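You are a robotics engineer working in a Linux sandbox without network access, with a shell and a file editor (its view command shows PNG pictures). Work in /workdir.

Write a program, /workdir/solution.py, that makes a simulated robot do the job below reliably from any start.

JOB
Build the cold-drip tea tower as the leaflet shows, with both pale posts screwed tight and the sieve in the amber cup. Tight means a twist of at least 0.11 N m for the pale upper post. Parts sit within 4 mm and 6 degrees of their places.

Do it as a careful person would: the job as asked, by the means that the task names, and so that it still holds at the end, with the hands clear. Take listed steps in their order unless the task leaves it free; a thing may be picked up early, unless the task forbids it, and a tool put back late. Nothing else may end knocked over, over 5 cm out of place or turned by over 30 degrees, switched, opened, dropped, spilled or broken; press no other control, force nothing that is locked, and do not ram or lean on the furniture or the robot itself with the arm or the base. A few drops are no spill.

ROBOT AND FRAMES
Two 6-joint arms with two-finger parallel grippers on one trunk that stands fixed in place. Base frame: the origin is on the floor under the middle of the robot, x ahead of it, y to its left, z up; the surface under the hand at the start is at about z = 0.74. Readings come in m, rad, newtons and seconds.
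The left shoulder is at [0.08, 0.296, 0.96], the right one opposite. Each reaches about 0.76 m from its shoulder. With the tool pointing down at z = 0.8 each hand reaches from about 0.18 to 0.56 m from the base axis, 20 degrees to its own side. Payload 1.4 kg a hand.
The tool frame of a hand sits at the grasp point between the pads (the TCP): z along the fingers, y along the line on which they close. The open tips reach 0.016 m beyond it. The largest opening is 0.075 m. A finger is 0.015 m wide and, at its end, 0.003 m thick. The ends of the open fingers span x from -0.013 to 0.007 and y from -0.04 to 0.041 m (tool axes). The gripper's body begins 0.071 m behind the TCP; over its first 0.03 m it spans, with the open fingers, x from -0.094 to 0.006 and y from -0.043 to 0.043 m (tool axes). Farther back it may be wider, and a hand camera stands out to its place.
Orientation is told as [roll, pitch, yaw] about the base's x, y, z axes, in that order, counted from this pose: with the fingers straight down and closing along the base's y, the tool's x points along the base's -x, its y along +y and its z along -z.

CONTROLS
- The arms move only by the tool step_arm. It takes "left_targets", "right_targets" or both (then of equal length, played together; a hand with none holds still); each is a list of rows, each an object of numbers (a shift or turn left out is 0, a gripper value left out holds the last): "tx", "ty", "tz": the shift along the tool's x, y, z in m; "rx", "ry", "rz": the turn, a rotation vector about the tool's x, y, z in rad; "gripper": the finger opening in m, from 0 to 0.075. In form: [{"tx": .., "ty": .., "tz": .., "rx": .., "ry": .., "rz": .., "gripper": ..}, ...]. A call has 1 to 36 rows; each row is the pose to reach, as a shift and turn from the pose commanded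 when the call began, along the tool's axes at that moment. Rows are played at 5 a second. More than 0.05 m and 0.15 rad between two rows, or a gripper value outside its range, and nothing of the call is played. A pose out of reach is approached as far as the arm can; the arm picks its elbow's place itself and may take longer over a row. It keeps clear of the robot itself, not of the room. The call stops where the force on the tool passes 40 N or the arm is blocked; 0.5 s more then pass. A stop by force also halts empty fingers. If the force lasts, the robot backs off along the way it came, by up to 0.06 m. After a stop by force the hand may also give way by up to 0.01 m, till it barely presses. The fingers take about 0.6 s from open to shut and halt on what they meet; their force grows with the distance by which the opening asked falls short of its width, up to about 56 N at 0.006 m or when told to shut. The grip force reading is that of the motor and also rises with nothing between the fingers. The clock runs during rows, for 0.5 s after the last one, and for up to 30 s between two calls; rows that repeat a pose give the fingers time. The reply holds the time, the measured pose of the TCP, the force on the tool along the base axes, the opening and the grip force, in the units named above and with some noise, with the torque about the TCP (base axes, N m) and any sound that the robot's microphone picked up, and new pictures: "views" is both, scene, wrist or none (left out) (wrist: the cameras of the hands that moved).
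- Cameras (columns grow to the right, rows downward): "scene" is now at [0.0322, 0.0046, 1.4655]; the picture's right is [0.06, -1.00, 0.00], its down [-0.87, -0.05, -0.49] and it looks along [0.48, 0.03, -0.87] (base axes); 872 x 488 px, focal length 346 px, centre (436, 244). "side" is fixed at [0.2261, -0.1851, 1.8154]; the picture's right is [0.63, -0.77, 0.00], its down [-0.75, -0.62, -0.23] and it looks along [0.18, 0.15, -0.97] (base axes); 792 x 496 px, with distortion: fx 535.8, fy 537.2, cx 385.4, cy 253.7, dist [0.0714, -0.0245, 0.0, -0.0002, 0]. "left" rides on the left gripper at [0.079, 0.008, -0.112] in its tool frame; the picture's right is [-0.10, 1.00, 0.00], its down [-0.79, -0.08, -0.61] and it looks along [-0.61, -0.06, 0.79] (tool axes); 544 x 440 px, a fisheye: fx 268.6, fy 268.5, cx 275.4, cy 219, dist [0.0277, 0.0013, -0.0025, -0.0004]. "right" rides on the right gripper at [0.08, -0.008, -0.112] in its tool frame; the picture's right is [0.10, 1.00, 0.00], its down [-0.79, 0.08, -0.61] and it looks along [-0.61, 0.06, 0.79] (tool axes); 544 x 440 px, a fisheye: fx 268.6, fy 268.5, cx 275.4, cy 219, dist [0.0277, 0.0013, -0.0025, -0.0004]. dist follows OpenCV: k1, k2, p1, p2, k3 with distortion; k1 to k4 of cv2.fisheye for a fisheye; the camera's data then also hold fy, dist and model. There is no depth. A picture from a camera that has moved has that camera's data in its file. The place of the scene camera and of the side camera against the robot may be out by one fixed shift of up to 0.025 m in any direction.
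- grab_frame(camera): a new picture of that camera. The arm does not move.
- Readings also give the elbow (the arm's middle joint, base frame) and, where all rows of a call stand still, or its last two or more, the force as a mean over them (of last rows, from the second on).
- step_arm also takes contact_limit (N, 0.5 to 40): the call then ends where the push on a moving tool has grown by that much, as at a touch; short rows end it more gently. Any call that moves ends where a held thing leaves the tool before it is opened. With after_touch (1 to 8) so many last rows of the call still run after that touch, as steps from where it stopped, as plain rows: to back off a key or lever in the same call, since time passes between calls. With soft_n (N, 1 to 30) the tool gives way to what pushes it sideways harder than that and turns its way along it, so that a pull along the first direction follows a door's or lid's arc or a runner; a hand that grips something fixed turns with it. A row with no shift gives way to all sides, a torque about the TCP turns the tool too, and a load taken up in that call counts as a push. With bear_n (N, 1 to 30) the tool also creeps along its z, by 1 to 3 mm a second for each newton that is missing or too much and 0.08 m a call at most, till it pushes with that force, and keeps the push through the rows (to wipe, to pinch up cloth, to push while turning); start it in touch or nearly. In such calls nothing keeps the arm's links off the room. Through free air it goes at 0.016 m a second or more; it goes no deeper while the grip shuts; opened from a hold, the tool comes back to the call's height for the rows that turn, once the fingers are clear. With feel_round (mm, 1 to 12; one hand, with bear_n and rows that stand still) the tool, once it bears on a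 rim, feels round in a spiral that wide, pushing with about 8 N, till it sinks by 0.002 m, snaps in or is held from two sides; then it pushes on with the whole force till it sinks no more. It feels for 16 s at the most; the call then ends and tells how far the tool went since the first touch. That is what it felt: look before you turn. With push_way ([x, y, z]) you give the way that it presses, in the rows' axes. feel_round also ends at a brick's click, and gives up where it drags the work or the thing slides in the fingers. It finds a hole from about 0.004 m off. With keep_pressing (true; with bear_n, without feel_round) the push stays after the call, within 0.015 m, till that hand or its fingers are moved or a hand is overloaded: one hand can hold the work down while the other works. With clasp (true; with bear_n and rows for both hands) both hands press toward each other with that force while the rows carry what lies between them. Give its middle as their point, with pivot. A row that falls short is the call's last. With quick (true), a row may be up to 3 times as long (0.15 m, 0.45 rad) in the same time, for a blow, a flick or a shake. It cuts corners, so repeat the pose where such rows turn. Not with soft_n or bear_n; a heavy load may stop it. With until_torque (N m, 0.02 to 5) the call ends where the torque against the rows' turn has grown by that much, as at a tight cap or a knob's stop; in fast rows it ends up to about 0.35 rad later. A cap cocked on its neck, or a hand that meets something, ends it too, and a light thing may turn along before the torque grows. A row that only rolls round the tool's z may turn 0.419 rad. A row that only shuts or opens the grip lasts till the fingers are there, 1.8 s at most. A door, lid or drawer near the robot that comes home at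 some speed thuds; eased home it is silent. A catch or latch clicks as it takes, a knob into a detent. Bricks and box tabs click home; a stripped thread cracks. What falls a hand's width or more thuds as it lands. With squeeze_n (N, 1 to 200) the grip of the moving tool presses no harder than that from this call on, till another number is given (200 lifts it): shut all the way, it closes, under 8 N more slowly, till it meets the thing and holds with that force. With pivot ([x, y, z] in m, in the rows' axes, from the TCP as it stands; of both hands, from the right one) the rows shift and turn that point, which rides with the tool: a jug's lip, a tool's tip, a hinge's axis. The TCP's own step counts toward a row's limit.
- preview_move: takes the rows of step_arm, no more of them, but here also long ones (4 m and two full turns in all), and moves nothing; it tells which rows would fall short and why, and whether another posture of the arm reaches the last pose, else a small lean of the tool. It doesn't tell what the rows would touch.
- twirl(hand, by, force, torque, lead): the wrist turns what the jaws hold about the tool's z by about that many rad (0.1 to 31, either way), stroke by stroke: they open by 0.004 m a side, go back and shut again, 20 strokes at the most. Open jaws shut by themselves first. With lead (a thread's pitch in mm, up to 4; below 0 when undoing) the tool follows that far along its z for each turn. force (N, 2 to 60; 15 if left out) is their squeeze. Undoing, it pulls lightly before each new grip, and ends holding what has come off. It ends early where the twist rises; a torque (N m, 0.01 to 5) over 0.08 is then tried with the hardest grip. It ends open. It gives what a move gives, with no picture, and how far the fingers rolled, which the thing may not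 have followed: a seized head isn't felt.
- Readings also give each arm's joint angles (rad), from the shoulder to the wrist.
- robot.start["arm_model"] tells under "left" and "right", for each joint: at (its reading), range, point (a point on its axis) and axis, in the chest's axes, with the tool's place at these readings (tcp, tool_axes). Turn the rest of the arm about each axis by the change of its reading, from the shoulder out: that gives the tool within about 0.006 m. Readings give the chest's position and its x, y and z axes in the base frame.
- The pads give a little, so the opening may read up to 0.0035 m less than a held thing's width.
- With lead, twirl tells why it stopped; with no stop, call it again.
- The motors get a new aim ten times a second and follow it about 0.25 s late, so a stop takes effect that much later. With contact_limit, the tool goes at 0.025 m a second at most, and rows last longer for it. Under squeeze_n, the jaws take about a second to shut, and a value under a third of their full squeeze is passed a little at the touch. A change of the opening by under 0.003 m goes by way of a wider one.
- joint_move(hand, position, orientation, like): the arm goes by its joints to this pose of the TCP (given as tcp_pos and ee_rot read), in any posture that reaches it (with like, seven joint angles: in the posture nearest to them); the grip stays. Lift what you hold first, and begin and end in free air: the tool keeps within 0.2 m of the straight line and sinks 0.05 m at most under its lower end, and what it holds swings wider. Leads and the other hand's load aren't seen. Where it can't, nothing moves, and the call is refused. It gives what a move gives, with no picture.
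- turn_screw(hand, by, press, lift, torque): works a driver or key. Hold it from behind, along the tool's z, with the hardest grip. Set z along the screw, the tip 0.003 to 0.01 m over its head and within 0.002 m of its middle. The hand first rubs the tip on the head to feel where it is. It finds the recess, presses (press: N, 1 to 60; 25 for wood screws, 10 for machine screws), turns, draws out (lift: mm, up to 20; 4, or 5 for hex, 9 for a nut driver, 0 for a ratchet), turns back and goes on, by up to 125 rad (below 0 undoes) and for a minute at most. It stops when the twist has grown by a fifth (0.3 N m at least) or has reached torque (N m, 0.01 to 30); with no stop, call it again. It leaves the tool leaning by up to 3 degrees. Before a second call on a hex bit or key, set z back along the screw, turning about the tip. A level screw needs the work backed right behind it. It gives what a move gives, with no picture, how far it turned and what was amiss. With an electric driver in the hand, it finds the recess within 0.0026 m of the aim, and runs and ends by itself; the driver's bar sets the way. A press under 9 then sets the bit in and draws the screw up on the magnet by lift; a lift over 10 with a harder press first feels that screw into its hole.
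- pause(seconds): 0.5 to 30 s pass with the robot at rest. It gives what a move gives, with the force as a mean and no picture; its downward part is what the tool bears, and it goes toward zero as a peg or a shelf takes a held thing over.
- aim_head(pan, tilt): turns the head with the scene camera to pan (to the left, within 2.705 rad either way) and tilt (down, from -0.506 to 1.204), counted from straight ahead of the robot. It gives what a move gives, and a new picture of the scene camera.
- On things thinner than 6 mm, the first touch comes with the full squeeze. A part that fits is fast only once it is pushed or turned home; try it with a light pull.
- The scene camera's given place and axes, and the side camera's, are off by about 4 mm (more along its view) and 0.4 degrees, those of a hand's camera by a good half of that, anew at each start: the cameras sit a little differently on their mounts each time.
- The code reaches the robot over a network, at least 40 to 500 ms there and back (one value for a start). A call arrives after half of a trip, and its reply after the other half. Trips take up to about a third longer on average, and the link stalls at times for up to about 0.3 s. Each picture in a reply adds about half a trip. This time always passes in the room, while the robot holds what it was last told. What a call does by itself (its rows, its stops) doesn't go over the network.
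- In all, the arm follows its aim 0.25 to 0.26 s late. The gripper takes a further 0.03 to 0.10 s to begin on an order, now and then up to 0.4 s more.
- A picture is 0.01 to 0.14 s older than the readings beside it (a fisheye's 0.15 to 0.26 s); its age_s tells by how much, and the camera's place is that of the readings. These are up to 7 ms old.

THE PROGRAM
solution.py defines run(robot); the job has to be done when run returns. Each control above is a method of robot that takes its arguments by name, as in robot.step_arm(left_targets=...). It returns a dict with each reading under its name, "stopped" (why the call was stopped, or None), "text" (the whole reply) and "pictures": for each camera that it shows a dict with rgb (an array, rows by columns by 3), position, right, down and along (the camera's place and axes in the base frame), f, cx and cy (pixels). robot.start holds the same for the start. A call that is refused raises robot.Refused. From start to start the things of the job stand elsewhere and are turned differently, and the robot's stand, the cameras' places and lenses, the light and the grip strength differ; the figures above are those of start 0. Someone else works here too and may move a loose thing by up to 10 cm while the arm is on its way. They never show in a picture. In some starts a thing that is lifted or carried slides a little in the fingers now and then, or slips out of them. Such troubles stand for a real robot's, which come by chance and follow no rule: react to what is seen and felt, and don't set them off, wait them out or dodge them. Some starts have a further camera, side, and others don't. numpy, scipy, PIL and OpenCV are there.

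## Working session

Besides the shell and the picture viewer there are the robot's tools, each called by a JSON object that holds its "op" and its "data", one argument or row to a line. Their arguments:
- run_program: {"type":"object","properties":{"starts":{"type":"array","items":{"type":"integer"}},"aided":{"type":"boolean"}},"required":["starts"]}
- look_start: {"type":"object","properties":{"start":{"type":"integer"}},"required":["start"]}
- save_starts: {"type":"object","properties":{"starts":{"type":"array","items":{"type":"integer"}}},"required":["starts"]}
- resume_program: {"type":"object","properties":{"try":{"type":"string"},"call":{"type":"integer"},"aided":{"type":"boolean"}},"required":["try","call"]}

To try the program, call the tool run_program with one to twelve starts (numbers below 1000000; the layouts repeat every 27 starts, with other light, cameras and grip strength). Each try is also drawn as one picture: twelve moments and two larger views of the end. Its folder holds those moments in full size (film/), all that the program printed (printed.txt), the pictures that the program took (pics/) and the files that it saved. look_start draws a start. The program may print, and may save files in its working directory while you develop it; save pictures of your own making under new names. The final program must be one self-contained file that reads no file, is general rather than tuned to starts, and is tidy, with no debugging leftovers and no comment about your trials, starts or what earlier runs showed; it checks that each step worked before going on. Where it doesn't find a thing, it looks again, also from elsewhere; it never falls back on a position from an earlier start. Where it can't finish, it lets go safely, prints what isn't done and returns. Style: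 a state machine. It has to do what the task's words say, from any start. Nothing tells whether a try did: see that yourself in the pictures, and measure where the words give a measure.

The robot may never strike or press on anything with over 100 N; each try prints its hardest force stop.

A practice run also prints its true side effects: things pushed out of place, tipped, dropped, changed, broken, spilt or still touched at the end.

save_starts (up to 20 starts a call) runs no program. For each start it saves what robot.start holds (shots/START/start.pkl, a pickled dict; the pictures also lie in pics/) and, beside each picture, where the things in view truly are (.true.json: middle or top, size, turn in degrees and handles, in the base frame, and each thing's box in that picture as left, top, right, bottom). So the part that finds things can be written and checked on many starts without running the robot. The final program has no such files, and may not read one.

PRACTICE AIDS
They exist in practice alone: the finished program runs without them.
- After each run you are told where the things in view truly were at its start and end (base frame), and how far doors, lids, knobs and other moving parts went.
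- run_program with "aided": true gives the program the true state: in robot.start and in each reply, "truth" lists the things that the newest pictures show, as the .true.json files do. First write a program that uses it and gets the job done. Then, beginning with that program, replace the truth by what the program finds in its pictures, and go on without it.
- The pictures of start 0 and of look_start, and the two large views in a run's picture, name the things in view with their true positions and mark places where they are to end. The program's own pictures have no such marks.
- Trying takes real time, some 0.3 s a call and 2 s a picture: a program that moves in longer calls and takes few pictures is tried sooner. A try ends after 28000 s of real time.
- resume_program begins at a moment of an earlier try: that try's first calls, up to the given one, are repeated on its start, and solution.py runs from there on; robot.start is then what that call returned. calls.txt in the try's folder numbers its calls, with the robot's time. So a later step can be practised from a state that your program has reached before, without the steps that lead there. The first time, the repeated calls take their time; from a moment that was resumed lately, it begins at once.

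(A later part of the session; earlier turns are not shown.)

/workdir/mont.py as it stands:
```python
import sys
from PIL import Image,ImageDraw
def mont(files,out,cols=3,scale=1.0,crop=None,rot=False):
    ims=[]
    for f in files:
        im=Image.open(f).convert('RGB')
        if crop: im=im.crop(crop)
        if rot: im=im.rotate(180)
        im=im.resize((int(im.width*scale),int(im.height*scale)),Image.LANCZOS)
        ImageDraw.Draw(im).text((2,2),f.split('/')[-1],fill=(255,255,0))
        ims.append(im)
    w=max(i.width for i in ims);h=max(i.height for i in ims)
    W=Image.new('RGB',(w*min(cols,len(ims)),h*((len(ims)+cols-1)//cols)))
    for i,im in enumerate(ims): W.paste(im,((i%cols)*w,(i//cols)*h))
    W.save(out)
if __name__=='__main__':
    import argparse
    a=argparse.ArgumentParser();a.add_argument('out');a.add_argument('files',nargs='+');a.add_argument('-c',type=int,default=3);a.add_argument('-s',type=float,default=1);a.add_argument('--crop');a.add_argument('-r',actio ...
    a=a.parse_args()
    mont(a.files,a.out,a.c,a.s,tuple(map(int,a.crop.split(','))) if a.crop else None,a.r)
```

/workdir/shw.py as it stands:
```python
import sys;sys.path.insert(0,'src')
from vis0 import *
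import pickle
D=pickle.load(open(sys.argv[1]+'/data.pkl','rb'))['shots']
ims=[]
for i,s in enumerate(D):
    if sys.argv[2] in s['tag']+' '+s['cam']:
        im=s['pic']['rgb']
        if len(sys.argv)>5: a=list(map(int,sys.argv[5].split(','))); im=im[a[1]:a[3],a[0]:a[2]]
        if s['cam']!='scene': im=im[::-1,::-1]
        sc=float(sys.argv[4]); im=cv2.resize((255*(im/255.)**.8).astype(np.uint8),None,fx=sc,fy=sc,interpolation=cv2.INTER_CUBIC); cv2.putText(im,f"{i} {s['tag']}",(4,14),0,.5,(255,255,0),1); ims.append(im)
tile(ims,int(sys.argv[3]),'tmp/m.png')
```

```bash
cd /workdir; cat tab.py; python3 tab.py | head -90; cat shots/3/pics/*scene*.true.json | head -c 2500
```

```text
import json,glob,sys
for s in range(27):
    T={}
    for f in glob.glob(f'shots/{s}/pics/*.true.json'):
        d=json.load(open(f))
        for t in d['things']:
            T[(t['name'],tuple(t['centre']))]=t
    print('start',s, len(T))
    print('   '+' | '.join(f"{t['name'].split()[-1] if 'post' not in t['name'] else t['name'][:4]} {t['centre'][0]:.3f},{t['centre'][1]:.3f},{t['centre'][2]:.3f} y{t['yaw']:.0f}"+(f" T{t['tilt']}" if t['tilt'] else '') for k,t in sorted(T.items())))
start 0 14
   cup 0.321,-0.096,0.770 y-152 | flask 0.433,-0.284,0.776 y86 T90 | dark 0.531,0.367,0.811 y-90 | dark 0.531,0.427,0.811 y-90 | beaker 0.595,-0.122,0.769 y115 | board 0.466,-0.208,0.750 y-90 | pale 0.531,0.237,0.795 y90 | pale 0.531,0.297,0.795 y90 | post 0.466,0.332,0.753 y-90 | sieve 0.617,-0.259,0.765 y74 | plinth 0.559,0.062,0.755 y113 | lid 0.351,0.105,0.754 y-153 | yoke 0.290,0.253,0.746 y-103 | yoke 0.701,0.307,0.746 y91
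start 1 14
   cup 0.640,-0.079,0.770 y-12 | flask 0.522,-0.327,0.776 y-167 | dark 0.501,0.434,0.811 y-103 | dark 0.515,0.492,0.811 y-103 | beaker 0.330,0.045,0.769 y70 | board 0.466,-0.158,0.750 y-90 | pale 0.472,0.307,0.795 y77 | pale 0.485,0.366,0.795 y77 | post 0.430,0.414,0.753 y-103 | sieve 0.444,-0.245,0.773 y74 | plinth 0.556,0.113,0.755 y23 | lid 0.335,-0.125,0.754 y73 | yoke 0.324,0.177,0.746 y88 | yoke 0.431,0.421,0.754 y78
start 2 14
   cup 0.627,-0.198,0.770 y14 | flask 0.311,-0.230,0.776 y30 | dark 0.531,0.367,0.811 y-90 | dark 0.531,0.427,0.811 y-90 | beaker 0.490,-0.038,0.769 y168 | board 0.451,-0.227,0.750 y-97 | pale 0.531,0.237,0.795 y90 | pale 0.531,0.297,0.795 y90 | post 0.466,0.332,0.753 y-90 | sieve 0.656,-0.066,0.765 y5 | plinth 0.453,0.105,0.755 y-6 | lid 0.347,-0.017,0.754 y-136 | yoke 0.318,0.283,0.746 y-67 | yoke 0.466,0.367,0.754 y-90
start 3 14
   cup 0.518,-0.415,0.770 y-105 | flask 0.537,-0.329,0.776 y-80 | dark 0.474,0.310,0.811 y-95 | dark 0.479,0.369,0.811 y-95 | beaker 0.277,-0.353,0.769 y-7 | board 0.416,-0.258,0.750 y-90 | pale 0.461,0.180,0.795 y85 | pale 0.467,0.240,0.795 y85 | post 0.406,0.281,0.753 y-95 | sieve 0.558,-0.134,0.765 y-15 | plinth 0.315,0.029,0.755 y3 | lid 0.268,-0.238,0.754 y-1 | yoke 0.379,0.280,0.754 y67 | yoke 0.513,0.049,0.746 y-21
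start 4 14
   cup 0.359,-0.422,0.770 y155 | flask 0.485,-0.085,0.776 y86 | dark 0.455,0.291,0.811 y-105 | dark 0.470,0.349,0.811 y-105 | beaker 0.416,-0.329,0.777 y-39 | board 0.416,-0.258,0.750 y-90 | pale 0.423,0.165,0.795 y75 | pale 0.438,0.223,0.795 y75 | post 0.384,0.273,0.753 y-105 | sieve 0.599,-0.148,0.765 y25 | plinth 0.370,0.025,0.755 y0 | lid 0.587,-0.236,0.754 y125 | yoke 0.315,0.255,0.754 y-105 | yoke 0.392,0.307,0.754 y-105
start 5 14
   cup 0.361,-0.375,0.770 y177 | flask 0.277,-0.111,0.776 y175 | dark 0.461,0.449,0.811 y-85 | dark 0.466,0.389,0.811 y-85 | beaker 0.591,-0.097,0.769 y30 | board 0.416,-0.208,0.750 y-90 | pale 0.472,0.320,0.795 y95 | pale 0.477,0.260,0.795 y95 | post 0.404,0.349,0.753 y-85 | sieve 0.600,-0.277,0.765 y-172 | plinth 0.393,0.070,0.755 y-24 | lid 0.415,-0.270,0.762 y-115 | yoke 0.345,0.309,0.754 y-85 | yoke 0.401,0.384,0.754 y-85
start 6 14
   cup 0.305,-0.035,0.770 y75 | flask 0.561,-0.234,0.776 y-26 | dark 0.452,0.330,0.811 y-90 | dark 0.453,0.390,0.811 y-90 | beaker 0.332,0.076,0.769 y-149 | board 0.416,-0.258,0.750 y-90 | pale 0.452,0.200,0.795 y90 | pale 0.452,0.260,0.795 y90 | post 0.387,0.296,0.753 y-90 | sieve 0.263,-0.132,0.765 y90 | plinth 0.449,0.016,0.755 y-91 | lid 0.470,-0.247,0.762 y-78 | yoke 0.365,0.299,0.754 y96 | yoke 0.604,0.203,0.746 y60
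start 7 15
   cup 0.246,-0.034,0.770 y-159 | flask 0.454,-0.313,0.768 y-4 T90 | dark 0.415,0.468,0.811 y-100 | dark 0.425,0.527,0.811 y-100 | beaker 0.497,0.130,0.769 y69 | board 0.372,-0.103,0.750 y-92 | pale 0.392,0.340,0.795 y80 | pale 0.402,0.399,0.795 y80 | post 0.345,0.445,0.753 y-100 | sieve 0.347,0.005,0.773 y67 | leaflet 0.676,0.003,0.873 y-86 | plinth 0.278,0.173,0.755 y85 | lid 0.223,-0.209,0.754 y-165 | yoke 0.351,0.479,0.754 y-100 | yoke 0.593,0.459,0.746 y-85
start 8 14
   cup 0.440,-0.303,0.778 y-82 | flask 0.440,-0.389,0.787 y-26 | dark 0.511,0.362,0.811 y-89 | dark 0.513,0.302,0.811 y-89 | beaker 0.329,-0.134,0.769 y-13 | board 0.466,-0.258,0.750 y-90 | pale 0.514,0.232,0.795 y91 | pale 0.515,0.172,0.795 y91 | post 0.448,0.266,0.753 y-89 | sieve 0.589,-0.326,0.765 y-82 | plinth 0.549,0.006,0.755 y98 | lid 0.356,0.027,0.754 y8 | yoke 0.387,0.229,0.754 y-89 | yoke 0.448,0.301,0.754 y-89
start 9 14
   cup 0.329,-0.209,0.770 y-23 | flask 0.605,-0.247,0.776 y-173 | dark 0.490,0.388,0.811 y-84 | dark 0.496,0.328,0.811 y-84 | beaker 0.538,-0.433,0.769 y76 | board 0.466,-0.258,0.750 y-90 | pale 0.504,0.259,0.795 y96 | pale 0.510,0.199,0.795 y96 | post 0.435,0.287,0.753 y-84 | sieve 0.608,-0.054,0.765 y-124 | plinth 0.454,-0.004,0.755 y47 | lid 0.451,-0.297,0.762 y-136 | yoke 0.377,0.246,0.754 y-84 | yoke 0.637,0.291,0.746 y-117
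start 10 14
   cup 0.390,-0.394,0.778 y-93 | flask 0.575,-0.144,0.771 y-26 T50 | dark 0.524,0.274,0.811 y-94 | dark 0.529,0.334,0.811 y-94 | beaker 0.626,-0.318,0.769 y-119 | board 0.466,-0.308,0.750 y-90 | pale 0.514,0.144,0.795 y86 | pale 0.519,0.204,0.795 y86 | post 0.456,0.244,0.753 y-94 | sieve 0.404,-0.326,0.773 y7 | plinth 0.554,-0.019,0.755 y107 | lid 0.325,-0.229,0.754 y32 | yoke 0.375,-0.078,0.746 y174 | yoke 0.412,0.215,0.754 y95
start 11 14
   cup 0.325,-0.138,0.770 y107 | flask 0.469,-0.215,0.784 y-53 | dark 0.500,0.272,0.811 y-97 | dark 0.507,0.331,0.811 y-97 | beaker 0.311,-0.262,0.769 y158 | board 0.466,-0.308,0.750 y-90 | pale 0.483,0.143,0.795 y83 | pale 0.491,0.202,0.795 y83 | post 0.431,0.245,0.753 y-97 | sieve 0.552,-0.483,0.765 y-179 | plinth 0.468,-0.022,0.755 y-83 | lid 0.636,-0.250,0.754 y2 | yoke 0.625,-0.058,0.746 y68 | yoke 0.721,0.168,0.746 y47
start 12 14
   cup 0.587,-0.146,0.770 y176 | flask 0.434,-0.277,0.784 y-4 | dark 0.481,0.417,0.811 y-90 | dark 0.481,0.477,0.811 y-90 | beaker 0.484,-0.092,0.777 y-172 | board 0.416,-0.158,0.750 y-90 | pale 0.481,0.287,0.795 y90 | pale 0.481,0.347,0.795 y90 | post 0.416,0.382,0.753 y-90 | sieve 0.590,-0.284,0.765 y146 | plinth 0.474,0.085,0.755 y-152 | lid 0.348,-0.187,0.762 y14 | yoke 0.281,0.405,0.746 y-101 | yoke 0.399,0.415,0.754 y-113
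start 13 14
   cup 0.341,0.084,0.770 y-150 | flask 0.277,-0.027,0.776 y-66 | dark 0.481,0.467,0.811 y-90 | dark 0.481,0.527,0.811 y-90 | beaker 0.470,-0.088,0.777 y84 | board 0.408,-0.113,0.750 y-86 | pale 0.481,0.337,0.795 y90 | pale 0.481,0.397,0.795 y90 | post 0.416,0.432,0.753 y-90 | sieve 0.276,0.227,0.765 y10 | plinth 0.493,0.188,0.755 y-13 | lid 0.348,-0.200,0.762 y-20 | yoke 0.354,0.397,0.754 y-90 | yoke 0.535,0.683,0.746 y-179
start 14 14
   cup 0.568,0.022,0.770 y44 | flask 0.402,-0.420,0.769 y1 T90 | dark 0.455,0.390,0.811 y-100 | dark 0.466,0.449,0.811 y-100 | beaker 0.287,-0.020,0.769 y41 | board 0.416,-0.208,0.750 y-90 | pale 0.433,0.262,0.795 y80 | pale 0.443,0.321,0.795 y80 | post 0.385,0.367,0.753 y-100 | sieve 0.485,-0.371,0.765 y-150 | plinth 0.347,0.115,0.755 y2 | lid 0.542,-0.115,0.756 y102 T5 | yoke 0.391,0.401,0.754 y-100 | yoke 0.657,0.198,0.746 y-104
start 15 15
   cup 0.514,-0.232,0.770 y-125 | flask 0.205,-0.115,0.768 y86 T90 | dark 0.431,0.267,0.811 y-90 | dark 0.431,0.327,0.811 y-90 | beaker 0.262,-0.369,0.777 y-77 | board 0.308,-0.313,0.750 y-81 | pale 0.431,0.137,0.795 y90 | pale 0.431,0.197,0.795 y90 | post 0.366,0.232,0.753 y-90 | sieve 0.523,-0.450,0.765 y68 | leaflet 0.687,-0.212,0.873 y-86 | plinth 0.427,-0.036,0.755 y-67 | lid 0.367,-0.469,0.756 y-88 T5 | yoke 0.191,0.177,0.746 y108 | yoke 0.366,0.267,0.754 y-90
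start 16 15
   cup 0.511,-0.289,0.770 y-97 | flask 0.453,-0.187,0.784 y-156 | dark 0.431,0.317,0.811 y-90 | dark 0.431,0.377,0.811 y-90 | beaker 0.330,-0.421,0.769 y65 | board 0.366,-0.258,0.750 y-90 | pale 0.431,0.187,0.795 y90 | pale 0.431,0.247,0.795 y90 | post 0.366,0.282,0.753 y-90 | sieve 0.222,-0.123,0.765 y-19 | leaflet 0.686,-0.193,0.873 y-95 | plinth 0.360,0.017,0.755 y-59 | lid 0.342,-0.290,0.762 y-5 | yoke 0.304,0.247,0.754 y-90 | yoke 0.459,0.556,0.746 y5
start 17 14
   cup 0.275,-0.136,0.770 y-54 | flask 0.463,-0.176,0.784 y137 | dark 0.447,0.313,0.811 y-93 | dark 0.450,0.373,0.811 y-93 | beaker 0.583,-0.057,0.769 y52 | board 0.416,-0.258,0.750 y-90 | pale 0.440,0.183,0.795 y87 | pale 0.443,0.243,0.795 y87 | post 0.380,0.282,0.753 y-93 | sieve 0.571,-0.212,0.765 y54 | plinth 0.438,-0.006,0.755 y-83 | lid 0.472,-0.431,0.754 y150 | yoke 0.267,0.017,0.746 y139 | yoke 0.382,0.317,0.754 y-93
start 18 14
   cup 0.675,0.098,0.770 y113 | flask 0.463,-0.337,0.784 y108 | dark 0.531,0.267,0.811 y-90 | dark 0.531,0.327,0.811 y-90 | beaker 0.595,-0.454,0.769 y-174 | board 0.414,-0.315,0.750 y-77 | pale 0.531,0.137,0.795 y90 | pale 0.531,0.197,0.795 y90 | post 0.466,0.232,0.753 y-90 | sieve 0.558,-0.071,0.765 y-21 | plinth 0.388,-0.063,0.755 y168 | lid 0.638,-0.303,0.754 y-44 | yoke 0.328,0.262,0.746 y102 | yoke 0.463,0.191,0.754 y93
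start 19 14
   cup 0.438,-0.104,0.778 y-107 | flask 0.338,-0.170,0.776 y120 | dark 0.581,0.467,0.811 y-90 | dark 0.581,0.527,0.811 y-90 | beaker 0.399,0.072,0.769 y-167 | board 0.482,-0.120,0.750 y-95 | pale 0.581,0.337,0.795 y90 | pale 0.581,0.397,0.795 y90 | post 0.516,0.432,0.753 y-90 | sieve 0.650,-0.045,0.765 y-64 | plinth 0.563,0.171,0.755 y-66 | lid 0.461,-0.206,0.762 y73 | yoke 0.371,0.267,0.746 y112 | yoke 0.516,0.467,0.754 y-90
start 20 14
   cup 0.468,-0.269,0.778 y101 | flask 0.550,-0.165,0.784 y101 | dark 0.560,0.369,0.811 y-86 | dark 0.564,0.309,0.811 y-86 | beaker 0.383,0.022,0.769 y-158 | board 0.501,-0.249,0.750 y-96 | pale 0.569,0.239,0.795 y94 | pale 0.573,0.179,0.795 y94 | post 0.501,0.270,0.753 y-86 | sieve 0.657,-0.198,0.765 y55 | plinth 0.578,0.009,0.755 y79 | lid 0.453,-0.347,0.762 y-174 | yoke 0.441,0.336,0.756 y-165 T1 | yoke 0.503,0.455,0.746 y0
start 21 14
   cup 0.205,-0.042,0.770 y-110 | flask 0.517,-0.249,0.776 y-38 | dark 0.366,0.437,0.811 y-82 | dark 0.374,0.377,0.811 y-82 | beaker 0.230,0.036,0.769 y89 | board 0.366,-0.208,0.750 y-90 | pale 0.384,0.308,0.795 y98 | pale 0.392,0.249,0.795 y98 | post 0.315,0.334,0.753 y-82 | sieve 0.350,-0.132,0.773 y115 | plinth 0.410,0.069,0.755 y100 | lid 0.204,-0.220,0.754 y112 | yoke 0.310,0.369,0.754 y-82 | yoke 0.616,0.422,0.746 y-90
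start 22 15
   cup 0.418,-0.303,0.778 y78 | flask 0.534,-0.085,0.784 y83 | dark 0.498,0.341,0.811 y-100 | dark 0.509,0.400,0.811 y-100 | beaker 0.624,-0.071,0.769 y94 | board 0.466,-0.208,0.750 y-90 | pale 0.477,0.213,0.795 y80 | pale 0.487,0.272,0.795 y80 | post 0.428,0.317,0.753 y-100 | sieve 0.320,-0.267,0.765 y-66 | leaflet 0.779,-0.144,0.873 y-91 | plinth 0.410,0.030,0.755 y174 | lid 0.627,-0.236,0.754 y180 | yoke 0.405,0.369,0.754 y125 | yoke 0.626,0.311,0.746 y74
start 23 14
   cup 0.707,0.020,0.770 y-37 | flask 0.661,-0.240,0.776 y71 | dark 0.546,0.318,0.811 y-100 | dark 0.556,0.377,0.811 y-100 | beaker 0.550,-0.438,0.769 y14 | board 0.516,-0.258,0.750 y-90 | pale 0.524,0.189,0.795 y80 | pale 0.534,0.249,0.795 y80 | post 0.476,0.294,0.753 y-100 | sieve 0.350,-0.154,0.765 y131 | plinth 0.431,0.021,0.755 y-49 | lid 0.447,-0.330,0.762 y-163 | yoke 0.409,0.270,0.754 y-100 | yoke 0.482,0.329,0.754 y-100
start 24 14
   cup 0.419,-0.264,0.778 y157 | flask 0.521,-0.436,0.768 y104 T90 | dark 0.481,0.367,0.811 y-90 | dark 0.481,0.427,0.811 y-90 | beaker 0.268,-0.102,0.769 y-138 | board 0.467,-0.227,0.750 y-84 | pale 0.481,0.237,0.795 y90 | pale 0.481,0.297,0.795 y90 | post 0.416,0.332,0.753 y-90 | sieve 0.429,-0.124,0.773 y60 | plinth 0.441,0.065,0.755 y-49 | lid 0.273,0.074,0.754 y86 | yoke 0.259,0.306,0.746 y-102 | yoke 0.464,0.509,0.746 y5
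start 25 14
   cup 0.571,-0.077,0.770 y-136 | flask 0.268,-0.123,0.776 y131 | dark 0.450,0.542,0.811 y-85 | dark 0.455,0.482,0.811 y-85 | beaker 0.396,-0.031,0.777 y149 | board 0.416,-0.108,0.750 y-90 | pale 0.462,0.412,0.795 y95 | pale 0.468,0.353,0.795 y95 | post 0.394,0.441,0.753 y-85 | sieve 0.341,0.108,0.765 y-63 | plinth 0.492,0.154,0.755 y-18 | lid 0.263,-0.021,0.754 y-28 | yoke 0.288,0.237,0.746 y142 | yoke 0.362,0.407,0.754 y-94
start 26 14
   cup 0.539,-0.023,0.770 y-89 | flask 0.395,-0.446,0.776 y155 | dark 0.411,0.341,0.811 y-90 | dark 0.411,0.401,0.811 y-90 | beaker 0.201,-0.055,0.769 y-74 | board 0.342,-0.282,0.750 y-90 | pale 0.410,0.211,0.795 y90 | pale 0.410,0.271,0.795 y90 | post 0.346,0.306,0.753 y-90 | sieve 0.506,-0.119,0.765 y-108 | plinth 0.258,0.052,0.755 y-180 | lid 0.301,-0.086,0.754 y-44 | yoke 0.283,0.271,0.754 y-90 | yoke 0.454,0.103,0.746 y175
{"time_s": 0.0, "things": [{"name": "tower plinth", "centre": [0.315, 0.029, 0.755], "size": [0.176, 0.11, 0.03], "yaw": 3.0, "tilt": 0, "foot_top_z": [0.74, 0.77], "box": [387, 244, 449, 337]}, {"name": "dark lower post", "centre": [0.479, 0.369, 0.811], "size": [0.021, 0.021, 0.121], "yaw": -95.0, "tilt": 0, "foot_top_z": [0.75, 0.871], "box": [229, 175, 259, 211]}, {"name": "dark lower post", "centre": [0.474, 0.31, 0.811], "size": [0.021, 0.021, 0.121], "yaw": -95.0, "tilt": 0, "foot_top_z": [0.75, 0.871], "box": [261, 178, 288, 214]}, {"name": "wooden yoke", "centre": [0.379, 0.28, 0.754], "size": [0.151, 0.059, 0.012], "yaw": 67.0, "tilt": 0, "foot_top_z": [0.748, 0.76], "box": [255, 235, 326, 275]}, {"name": "wooden yoke", "centre": [0.513, 0.049, 0.746], "size": [0.151, 0.059, 0.012], "yaw": -21.0, "tilt": 0, "foot_top_z": [0.74, 0.752], "box": [393, 172, 430, 233]}, {"name": "glass beaker", "centre":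 [0.277, -0.353, 0.769], "size": [0.054, 0.054, 0.058], "yaw": -7.0, "tilt": 0, "foot_top_z": [0.74, 0.798], "box": [609, 289, 654, 328]}, {"name": "amber brewing cup", "centre": [0.518, -0.415, 0.77], "size": [0.053, 0.053, 0.06], "yaw": -105.0, "tilt": 0, "foot_top_z": [0.74, 0.8], "box": [631, 177, 658, 211]}, {"name": "steel sieve", "centre": [0.558, -0.134, 0.765], "size": [0.046, 0.046, 0.05], "yaw": -15.0, "tilt": 0, "foot_top_z": [0.74, 0.79], "box": [487, 170, 508, 195]}, {"name": "blue water flask", "centre": [0.537, -0.329, 0.776], "size": [0.057, 0.057, 0.073], "yaw": -80.0, "tilt": 0, "foot_top_z": [0.74, 0.813]}, {"name": "wooden flask lid", "centre": [0.268, -0.238, 0.754], "size": [0.058, 0.058, 0.028], "yaw": -1.0, "tilt": 0, "foot_top_z": [0.74, 0.768], "box": [547, 301, 580, 332]}, {"name": "pale upper post", "centre": [0.467, 0.24, 0.795], "size": [0.021, 0.021, 0.094], "yaw": 85.0, "tilt": 0, "foot_top_z": [0.748, 0.842], "box": [302, 191, 324, 223]}, {"name": "pale upper post", "centre": [0.461, 0.18, 0.795], "size": [0.021, 0.021, 0.094], "yaw": 85.0, "tilt": 0, "foot_top_z": [0.748, 0.842], "box": [333, 194, 352, 226]}, {"name": "post board", "centre": [0.406, 0.281, 0.753], "size": [0.27, 0.2, 0.027], "yaw": -95.0, "tilt": 0, "foot_top_z": [0.74, 0.767], "box": [209, 196, 370, 300]}, {"name": "glassware board", "centre": [0.416, -0.258, 0.75], "size": [0.27, 0.2, 0.02], "yaw": -90.0, "tilt": 0, "foot_top_z": [0.74, 0.76], "box": [493, 200, 643, 294]}]}
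```

```bash
cd /workdir; ls tmp pics runs/004_start2/pics runs/003_start2/pics; python3 shw.py runs/007_start3 shown 4 0.7
```

```text
pics:

runs/003_start2/pics:
000_left.json
000_left.png
000_right.json
000_right.png
000_scene.json
000_scene.png
000_side.json
000_side.png

runs/004_start2/pics:
000_left.json
000_left.png
000_right.json
000_right.png
000_scene.json
000_scene.png
000_side.json
000_side.png
002_left.json
002_left.png
004_left.json
004_left.png
008_left.json
008_left.png
010_left.json
010_left.png
012_left.json
012_left.png
016_right.json
016_right.png
018_right.json
018_right.png
020_right.json
020_right.png
023_right.json
023_right.png
025_right.json
025_right.png
027_right.json
027_right.png

tmp:
leaf0.png
m.png
m2.png
sc0.png
sc1.png
sc2.png
```

View /workdir/tmp/m.png

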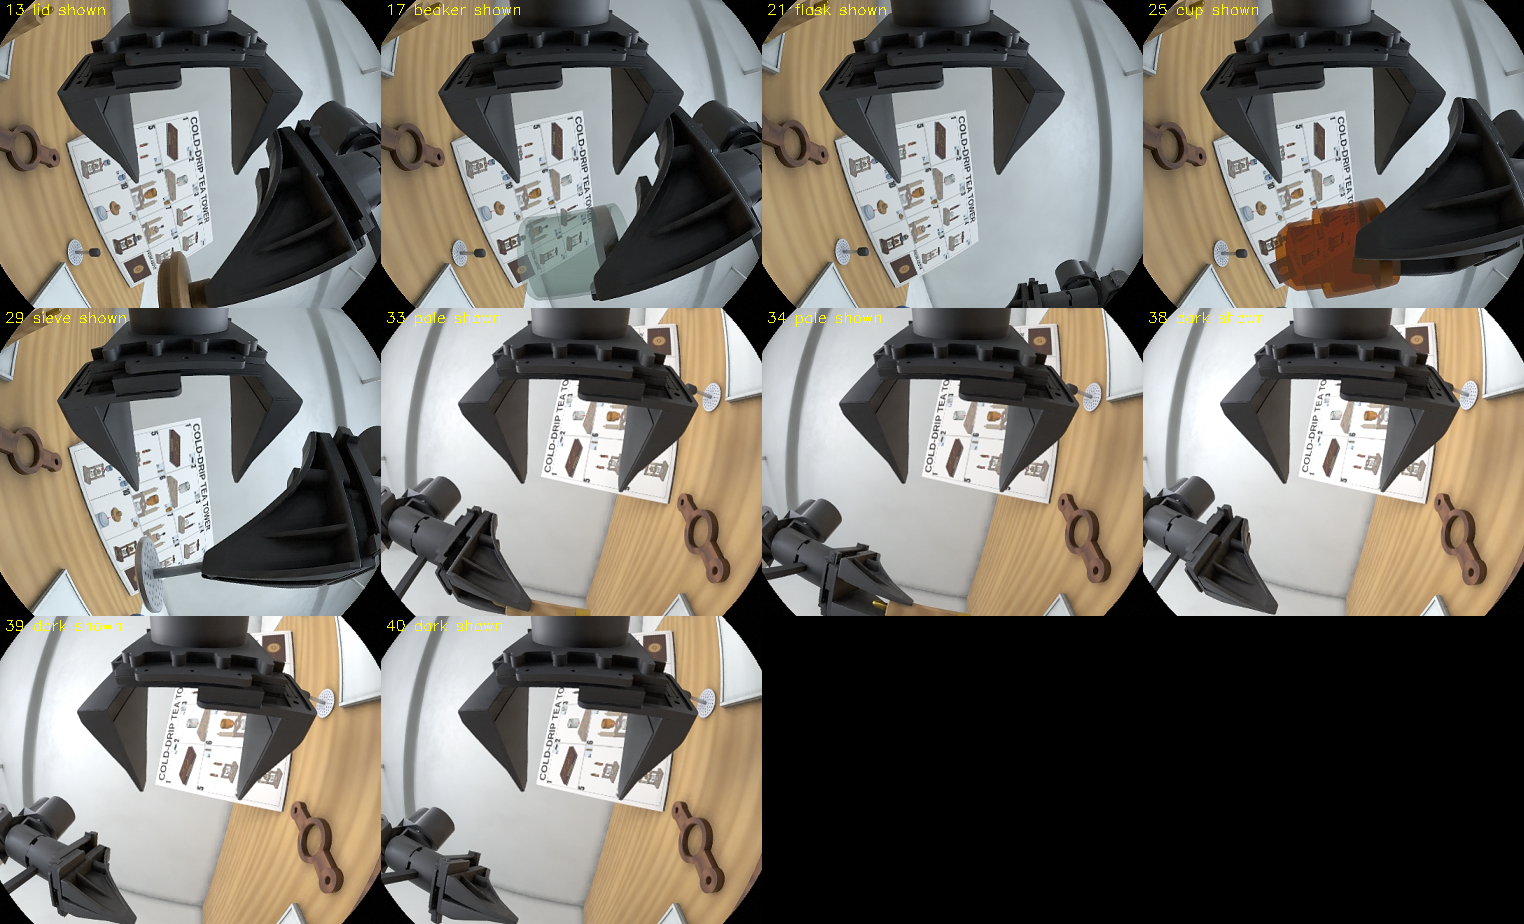

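View /workdir/tmp/leaf0.png

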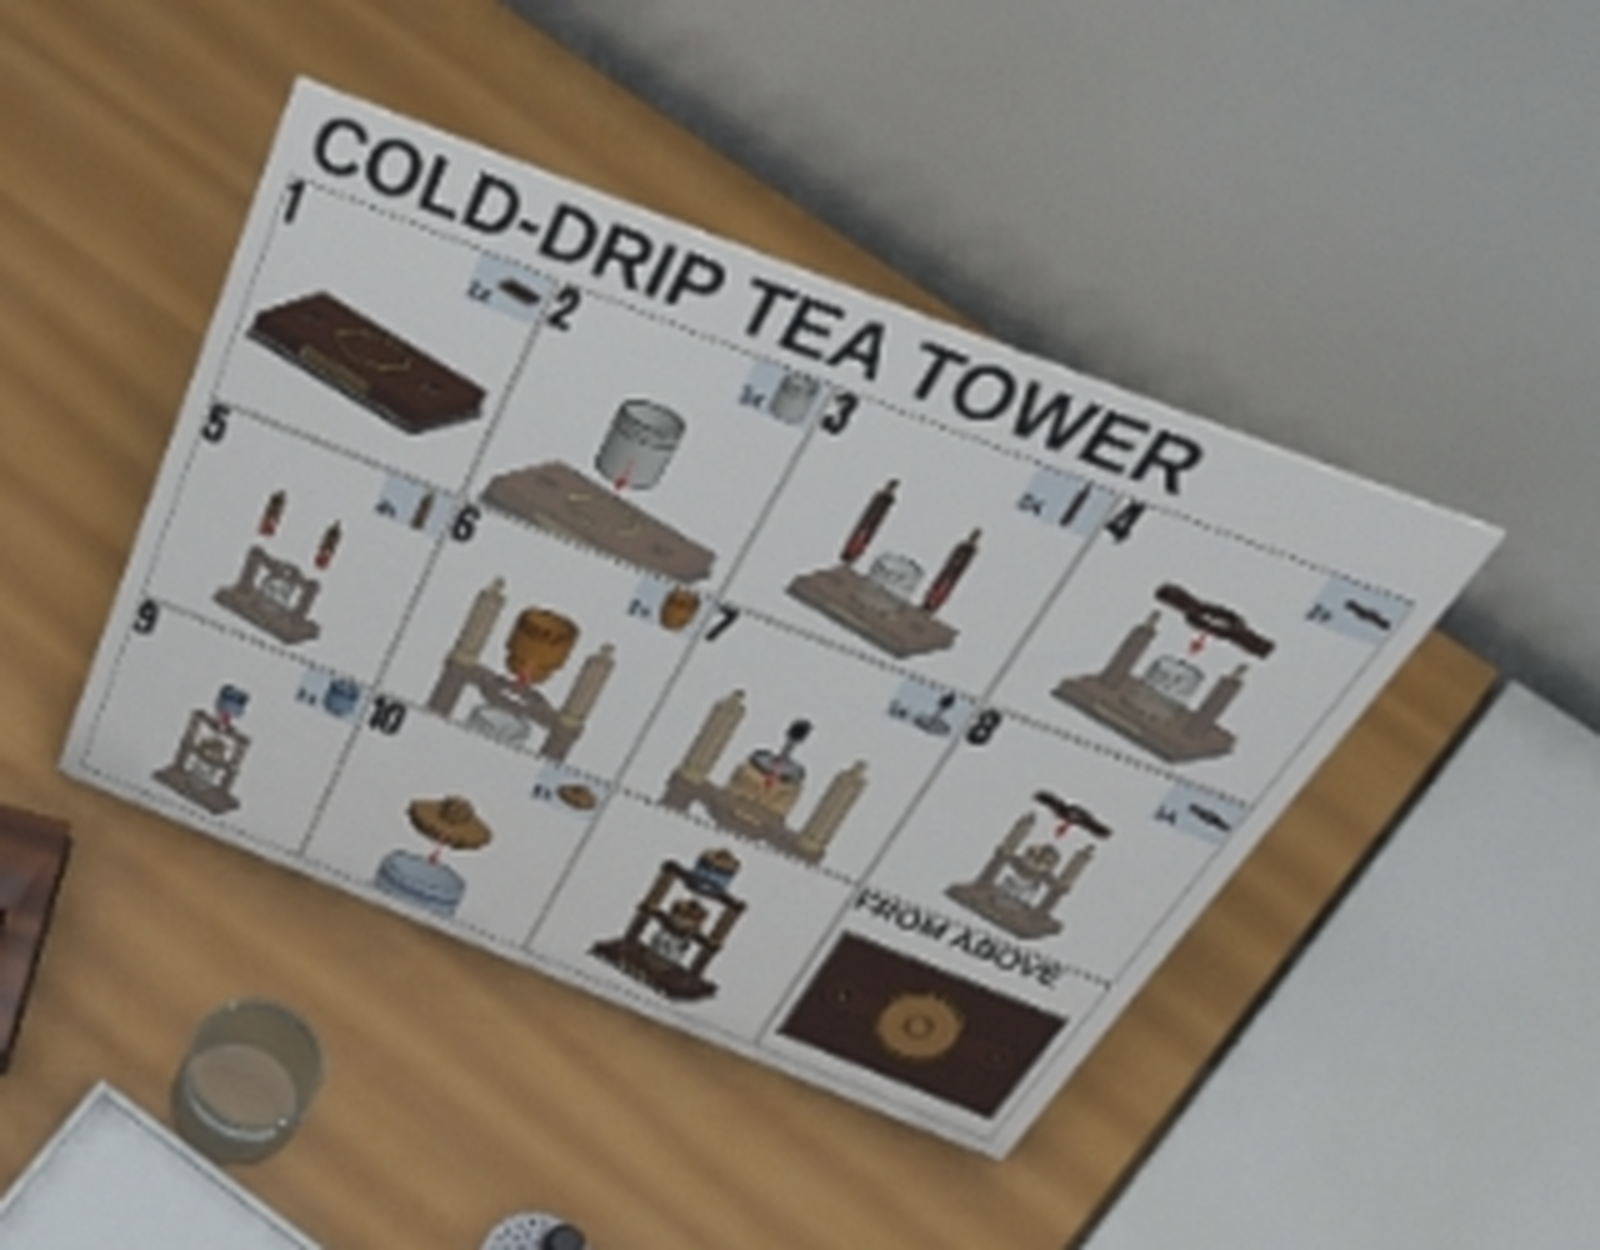

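```bash
cd /workdir; python3 shw.py runs/009_start3 '' 5 0.6; python3 - <<'E'
import pickle
D=pickle.load(open('runs/009_start3/data.pkl','rb'))['shots']
print([(i,s['tag'],s['cam']) for i,s in enumerate(D)])
E
```

```text
[(0, 'flask pre', 'right'), (1, 'flask at', 'right'), (2, 'flask held', 'right'), (3, 'flask shown', 'left'), (4, 'pale pre', 'left'), (5, 'pale at', 'left'), (6, 'pale held', 'left'), (7, 'pale shown', 'right'), (8, 'pale shown', 'right'), (9, 'pale shown', 'right'), (10, 'dark pre', 'left'), (11, 'dark at', 'left'), (12, 'dark held', 'left'), (13, 'dark shown', 'right'), (14, 'dark shown', 'right'), (15, 'dark shown', 'right'), (16, 'dark shown', 'right')]
```

View /workdir/tmp/m.png

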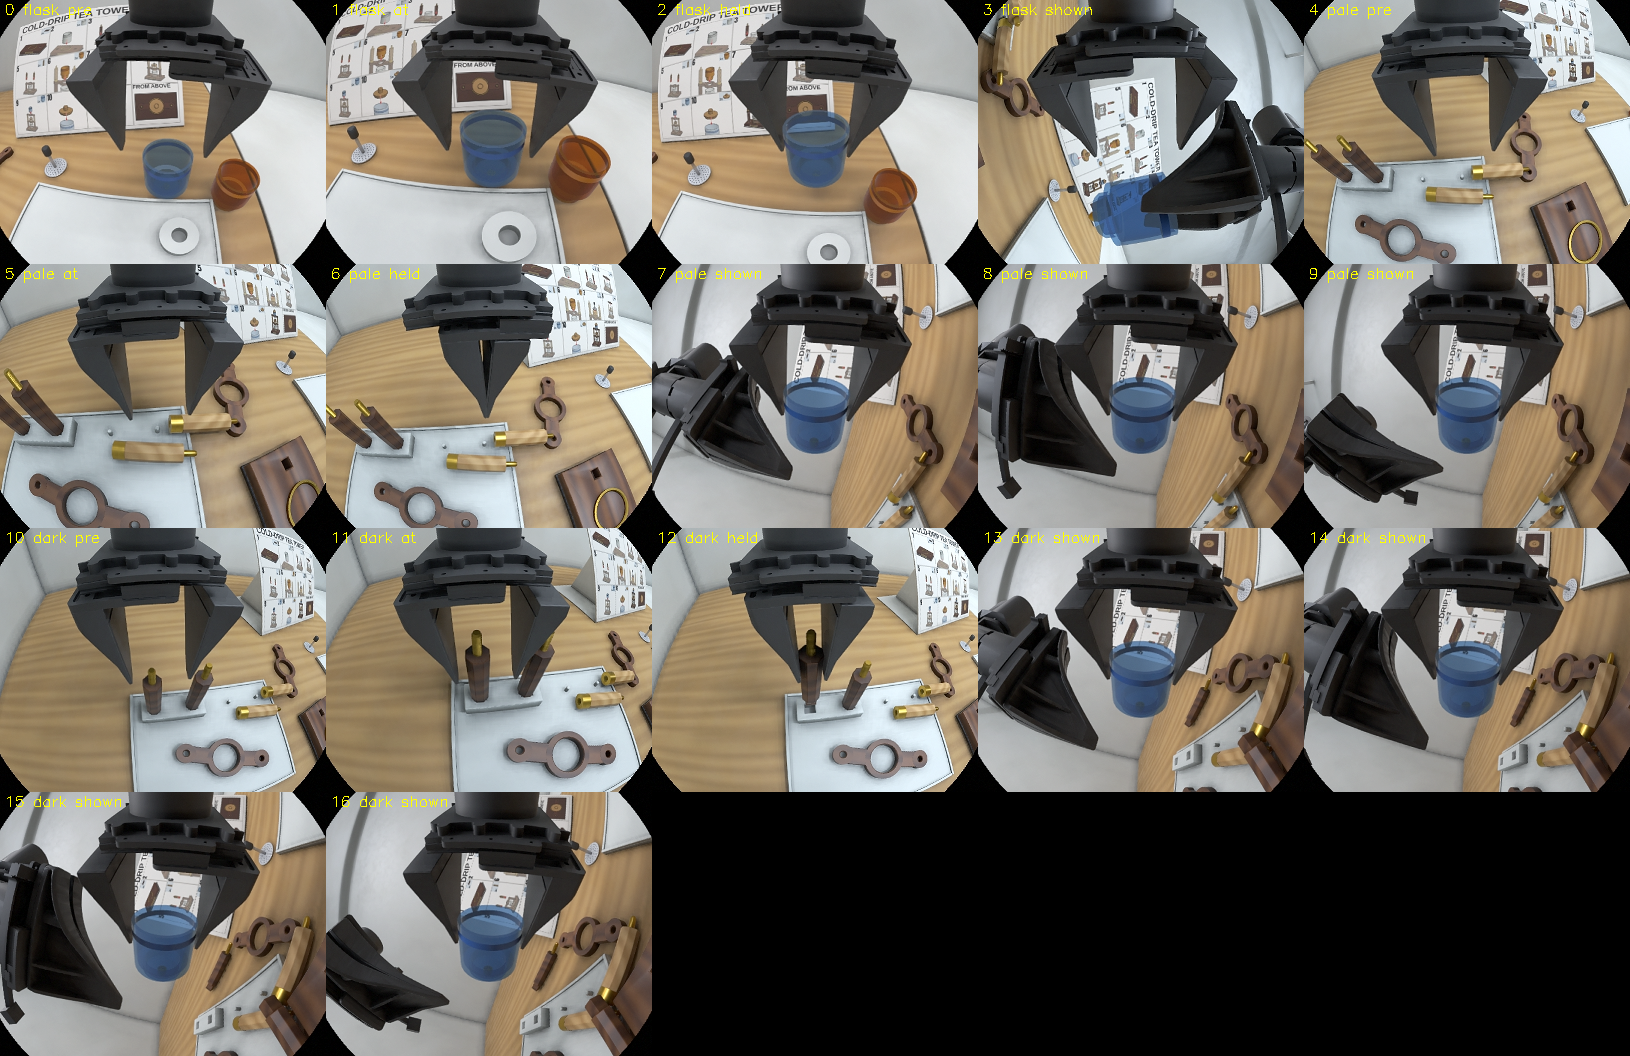

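```bash
cd /workdir; python3 shw.py runs/007_start3 'hand' 4 0.75; cp tmp/m.png tmp/m2.png; python3 mont.py tmp/m.png shots/{1,4,7,10,13,15,18,21,24,26,11,19}/pics/*scene.png -c 3 -s 0.62
```

```text
(no output)
```

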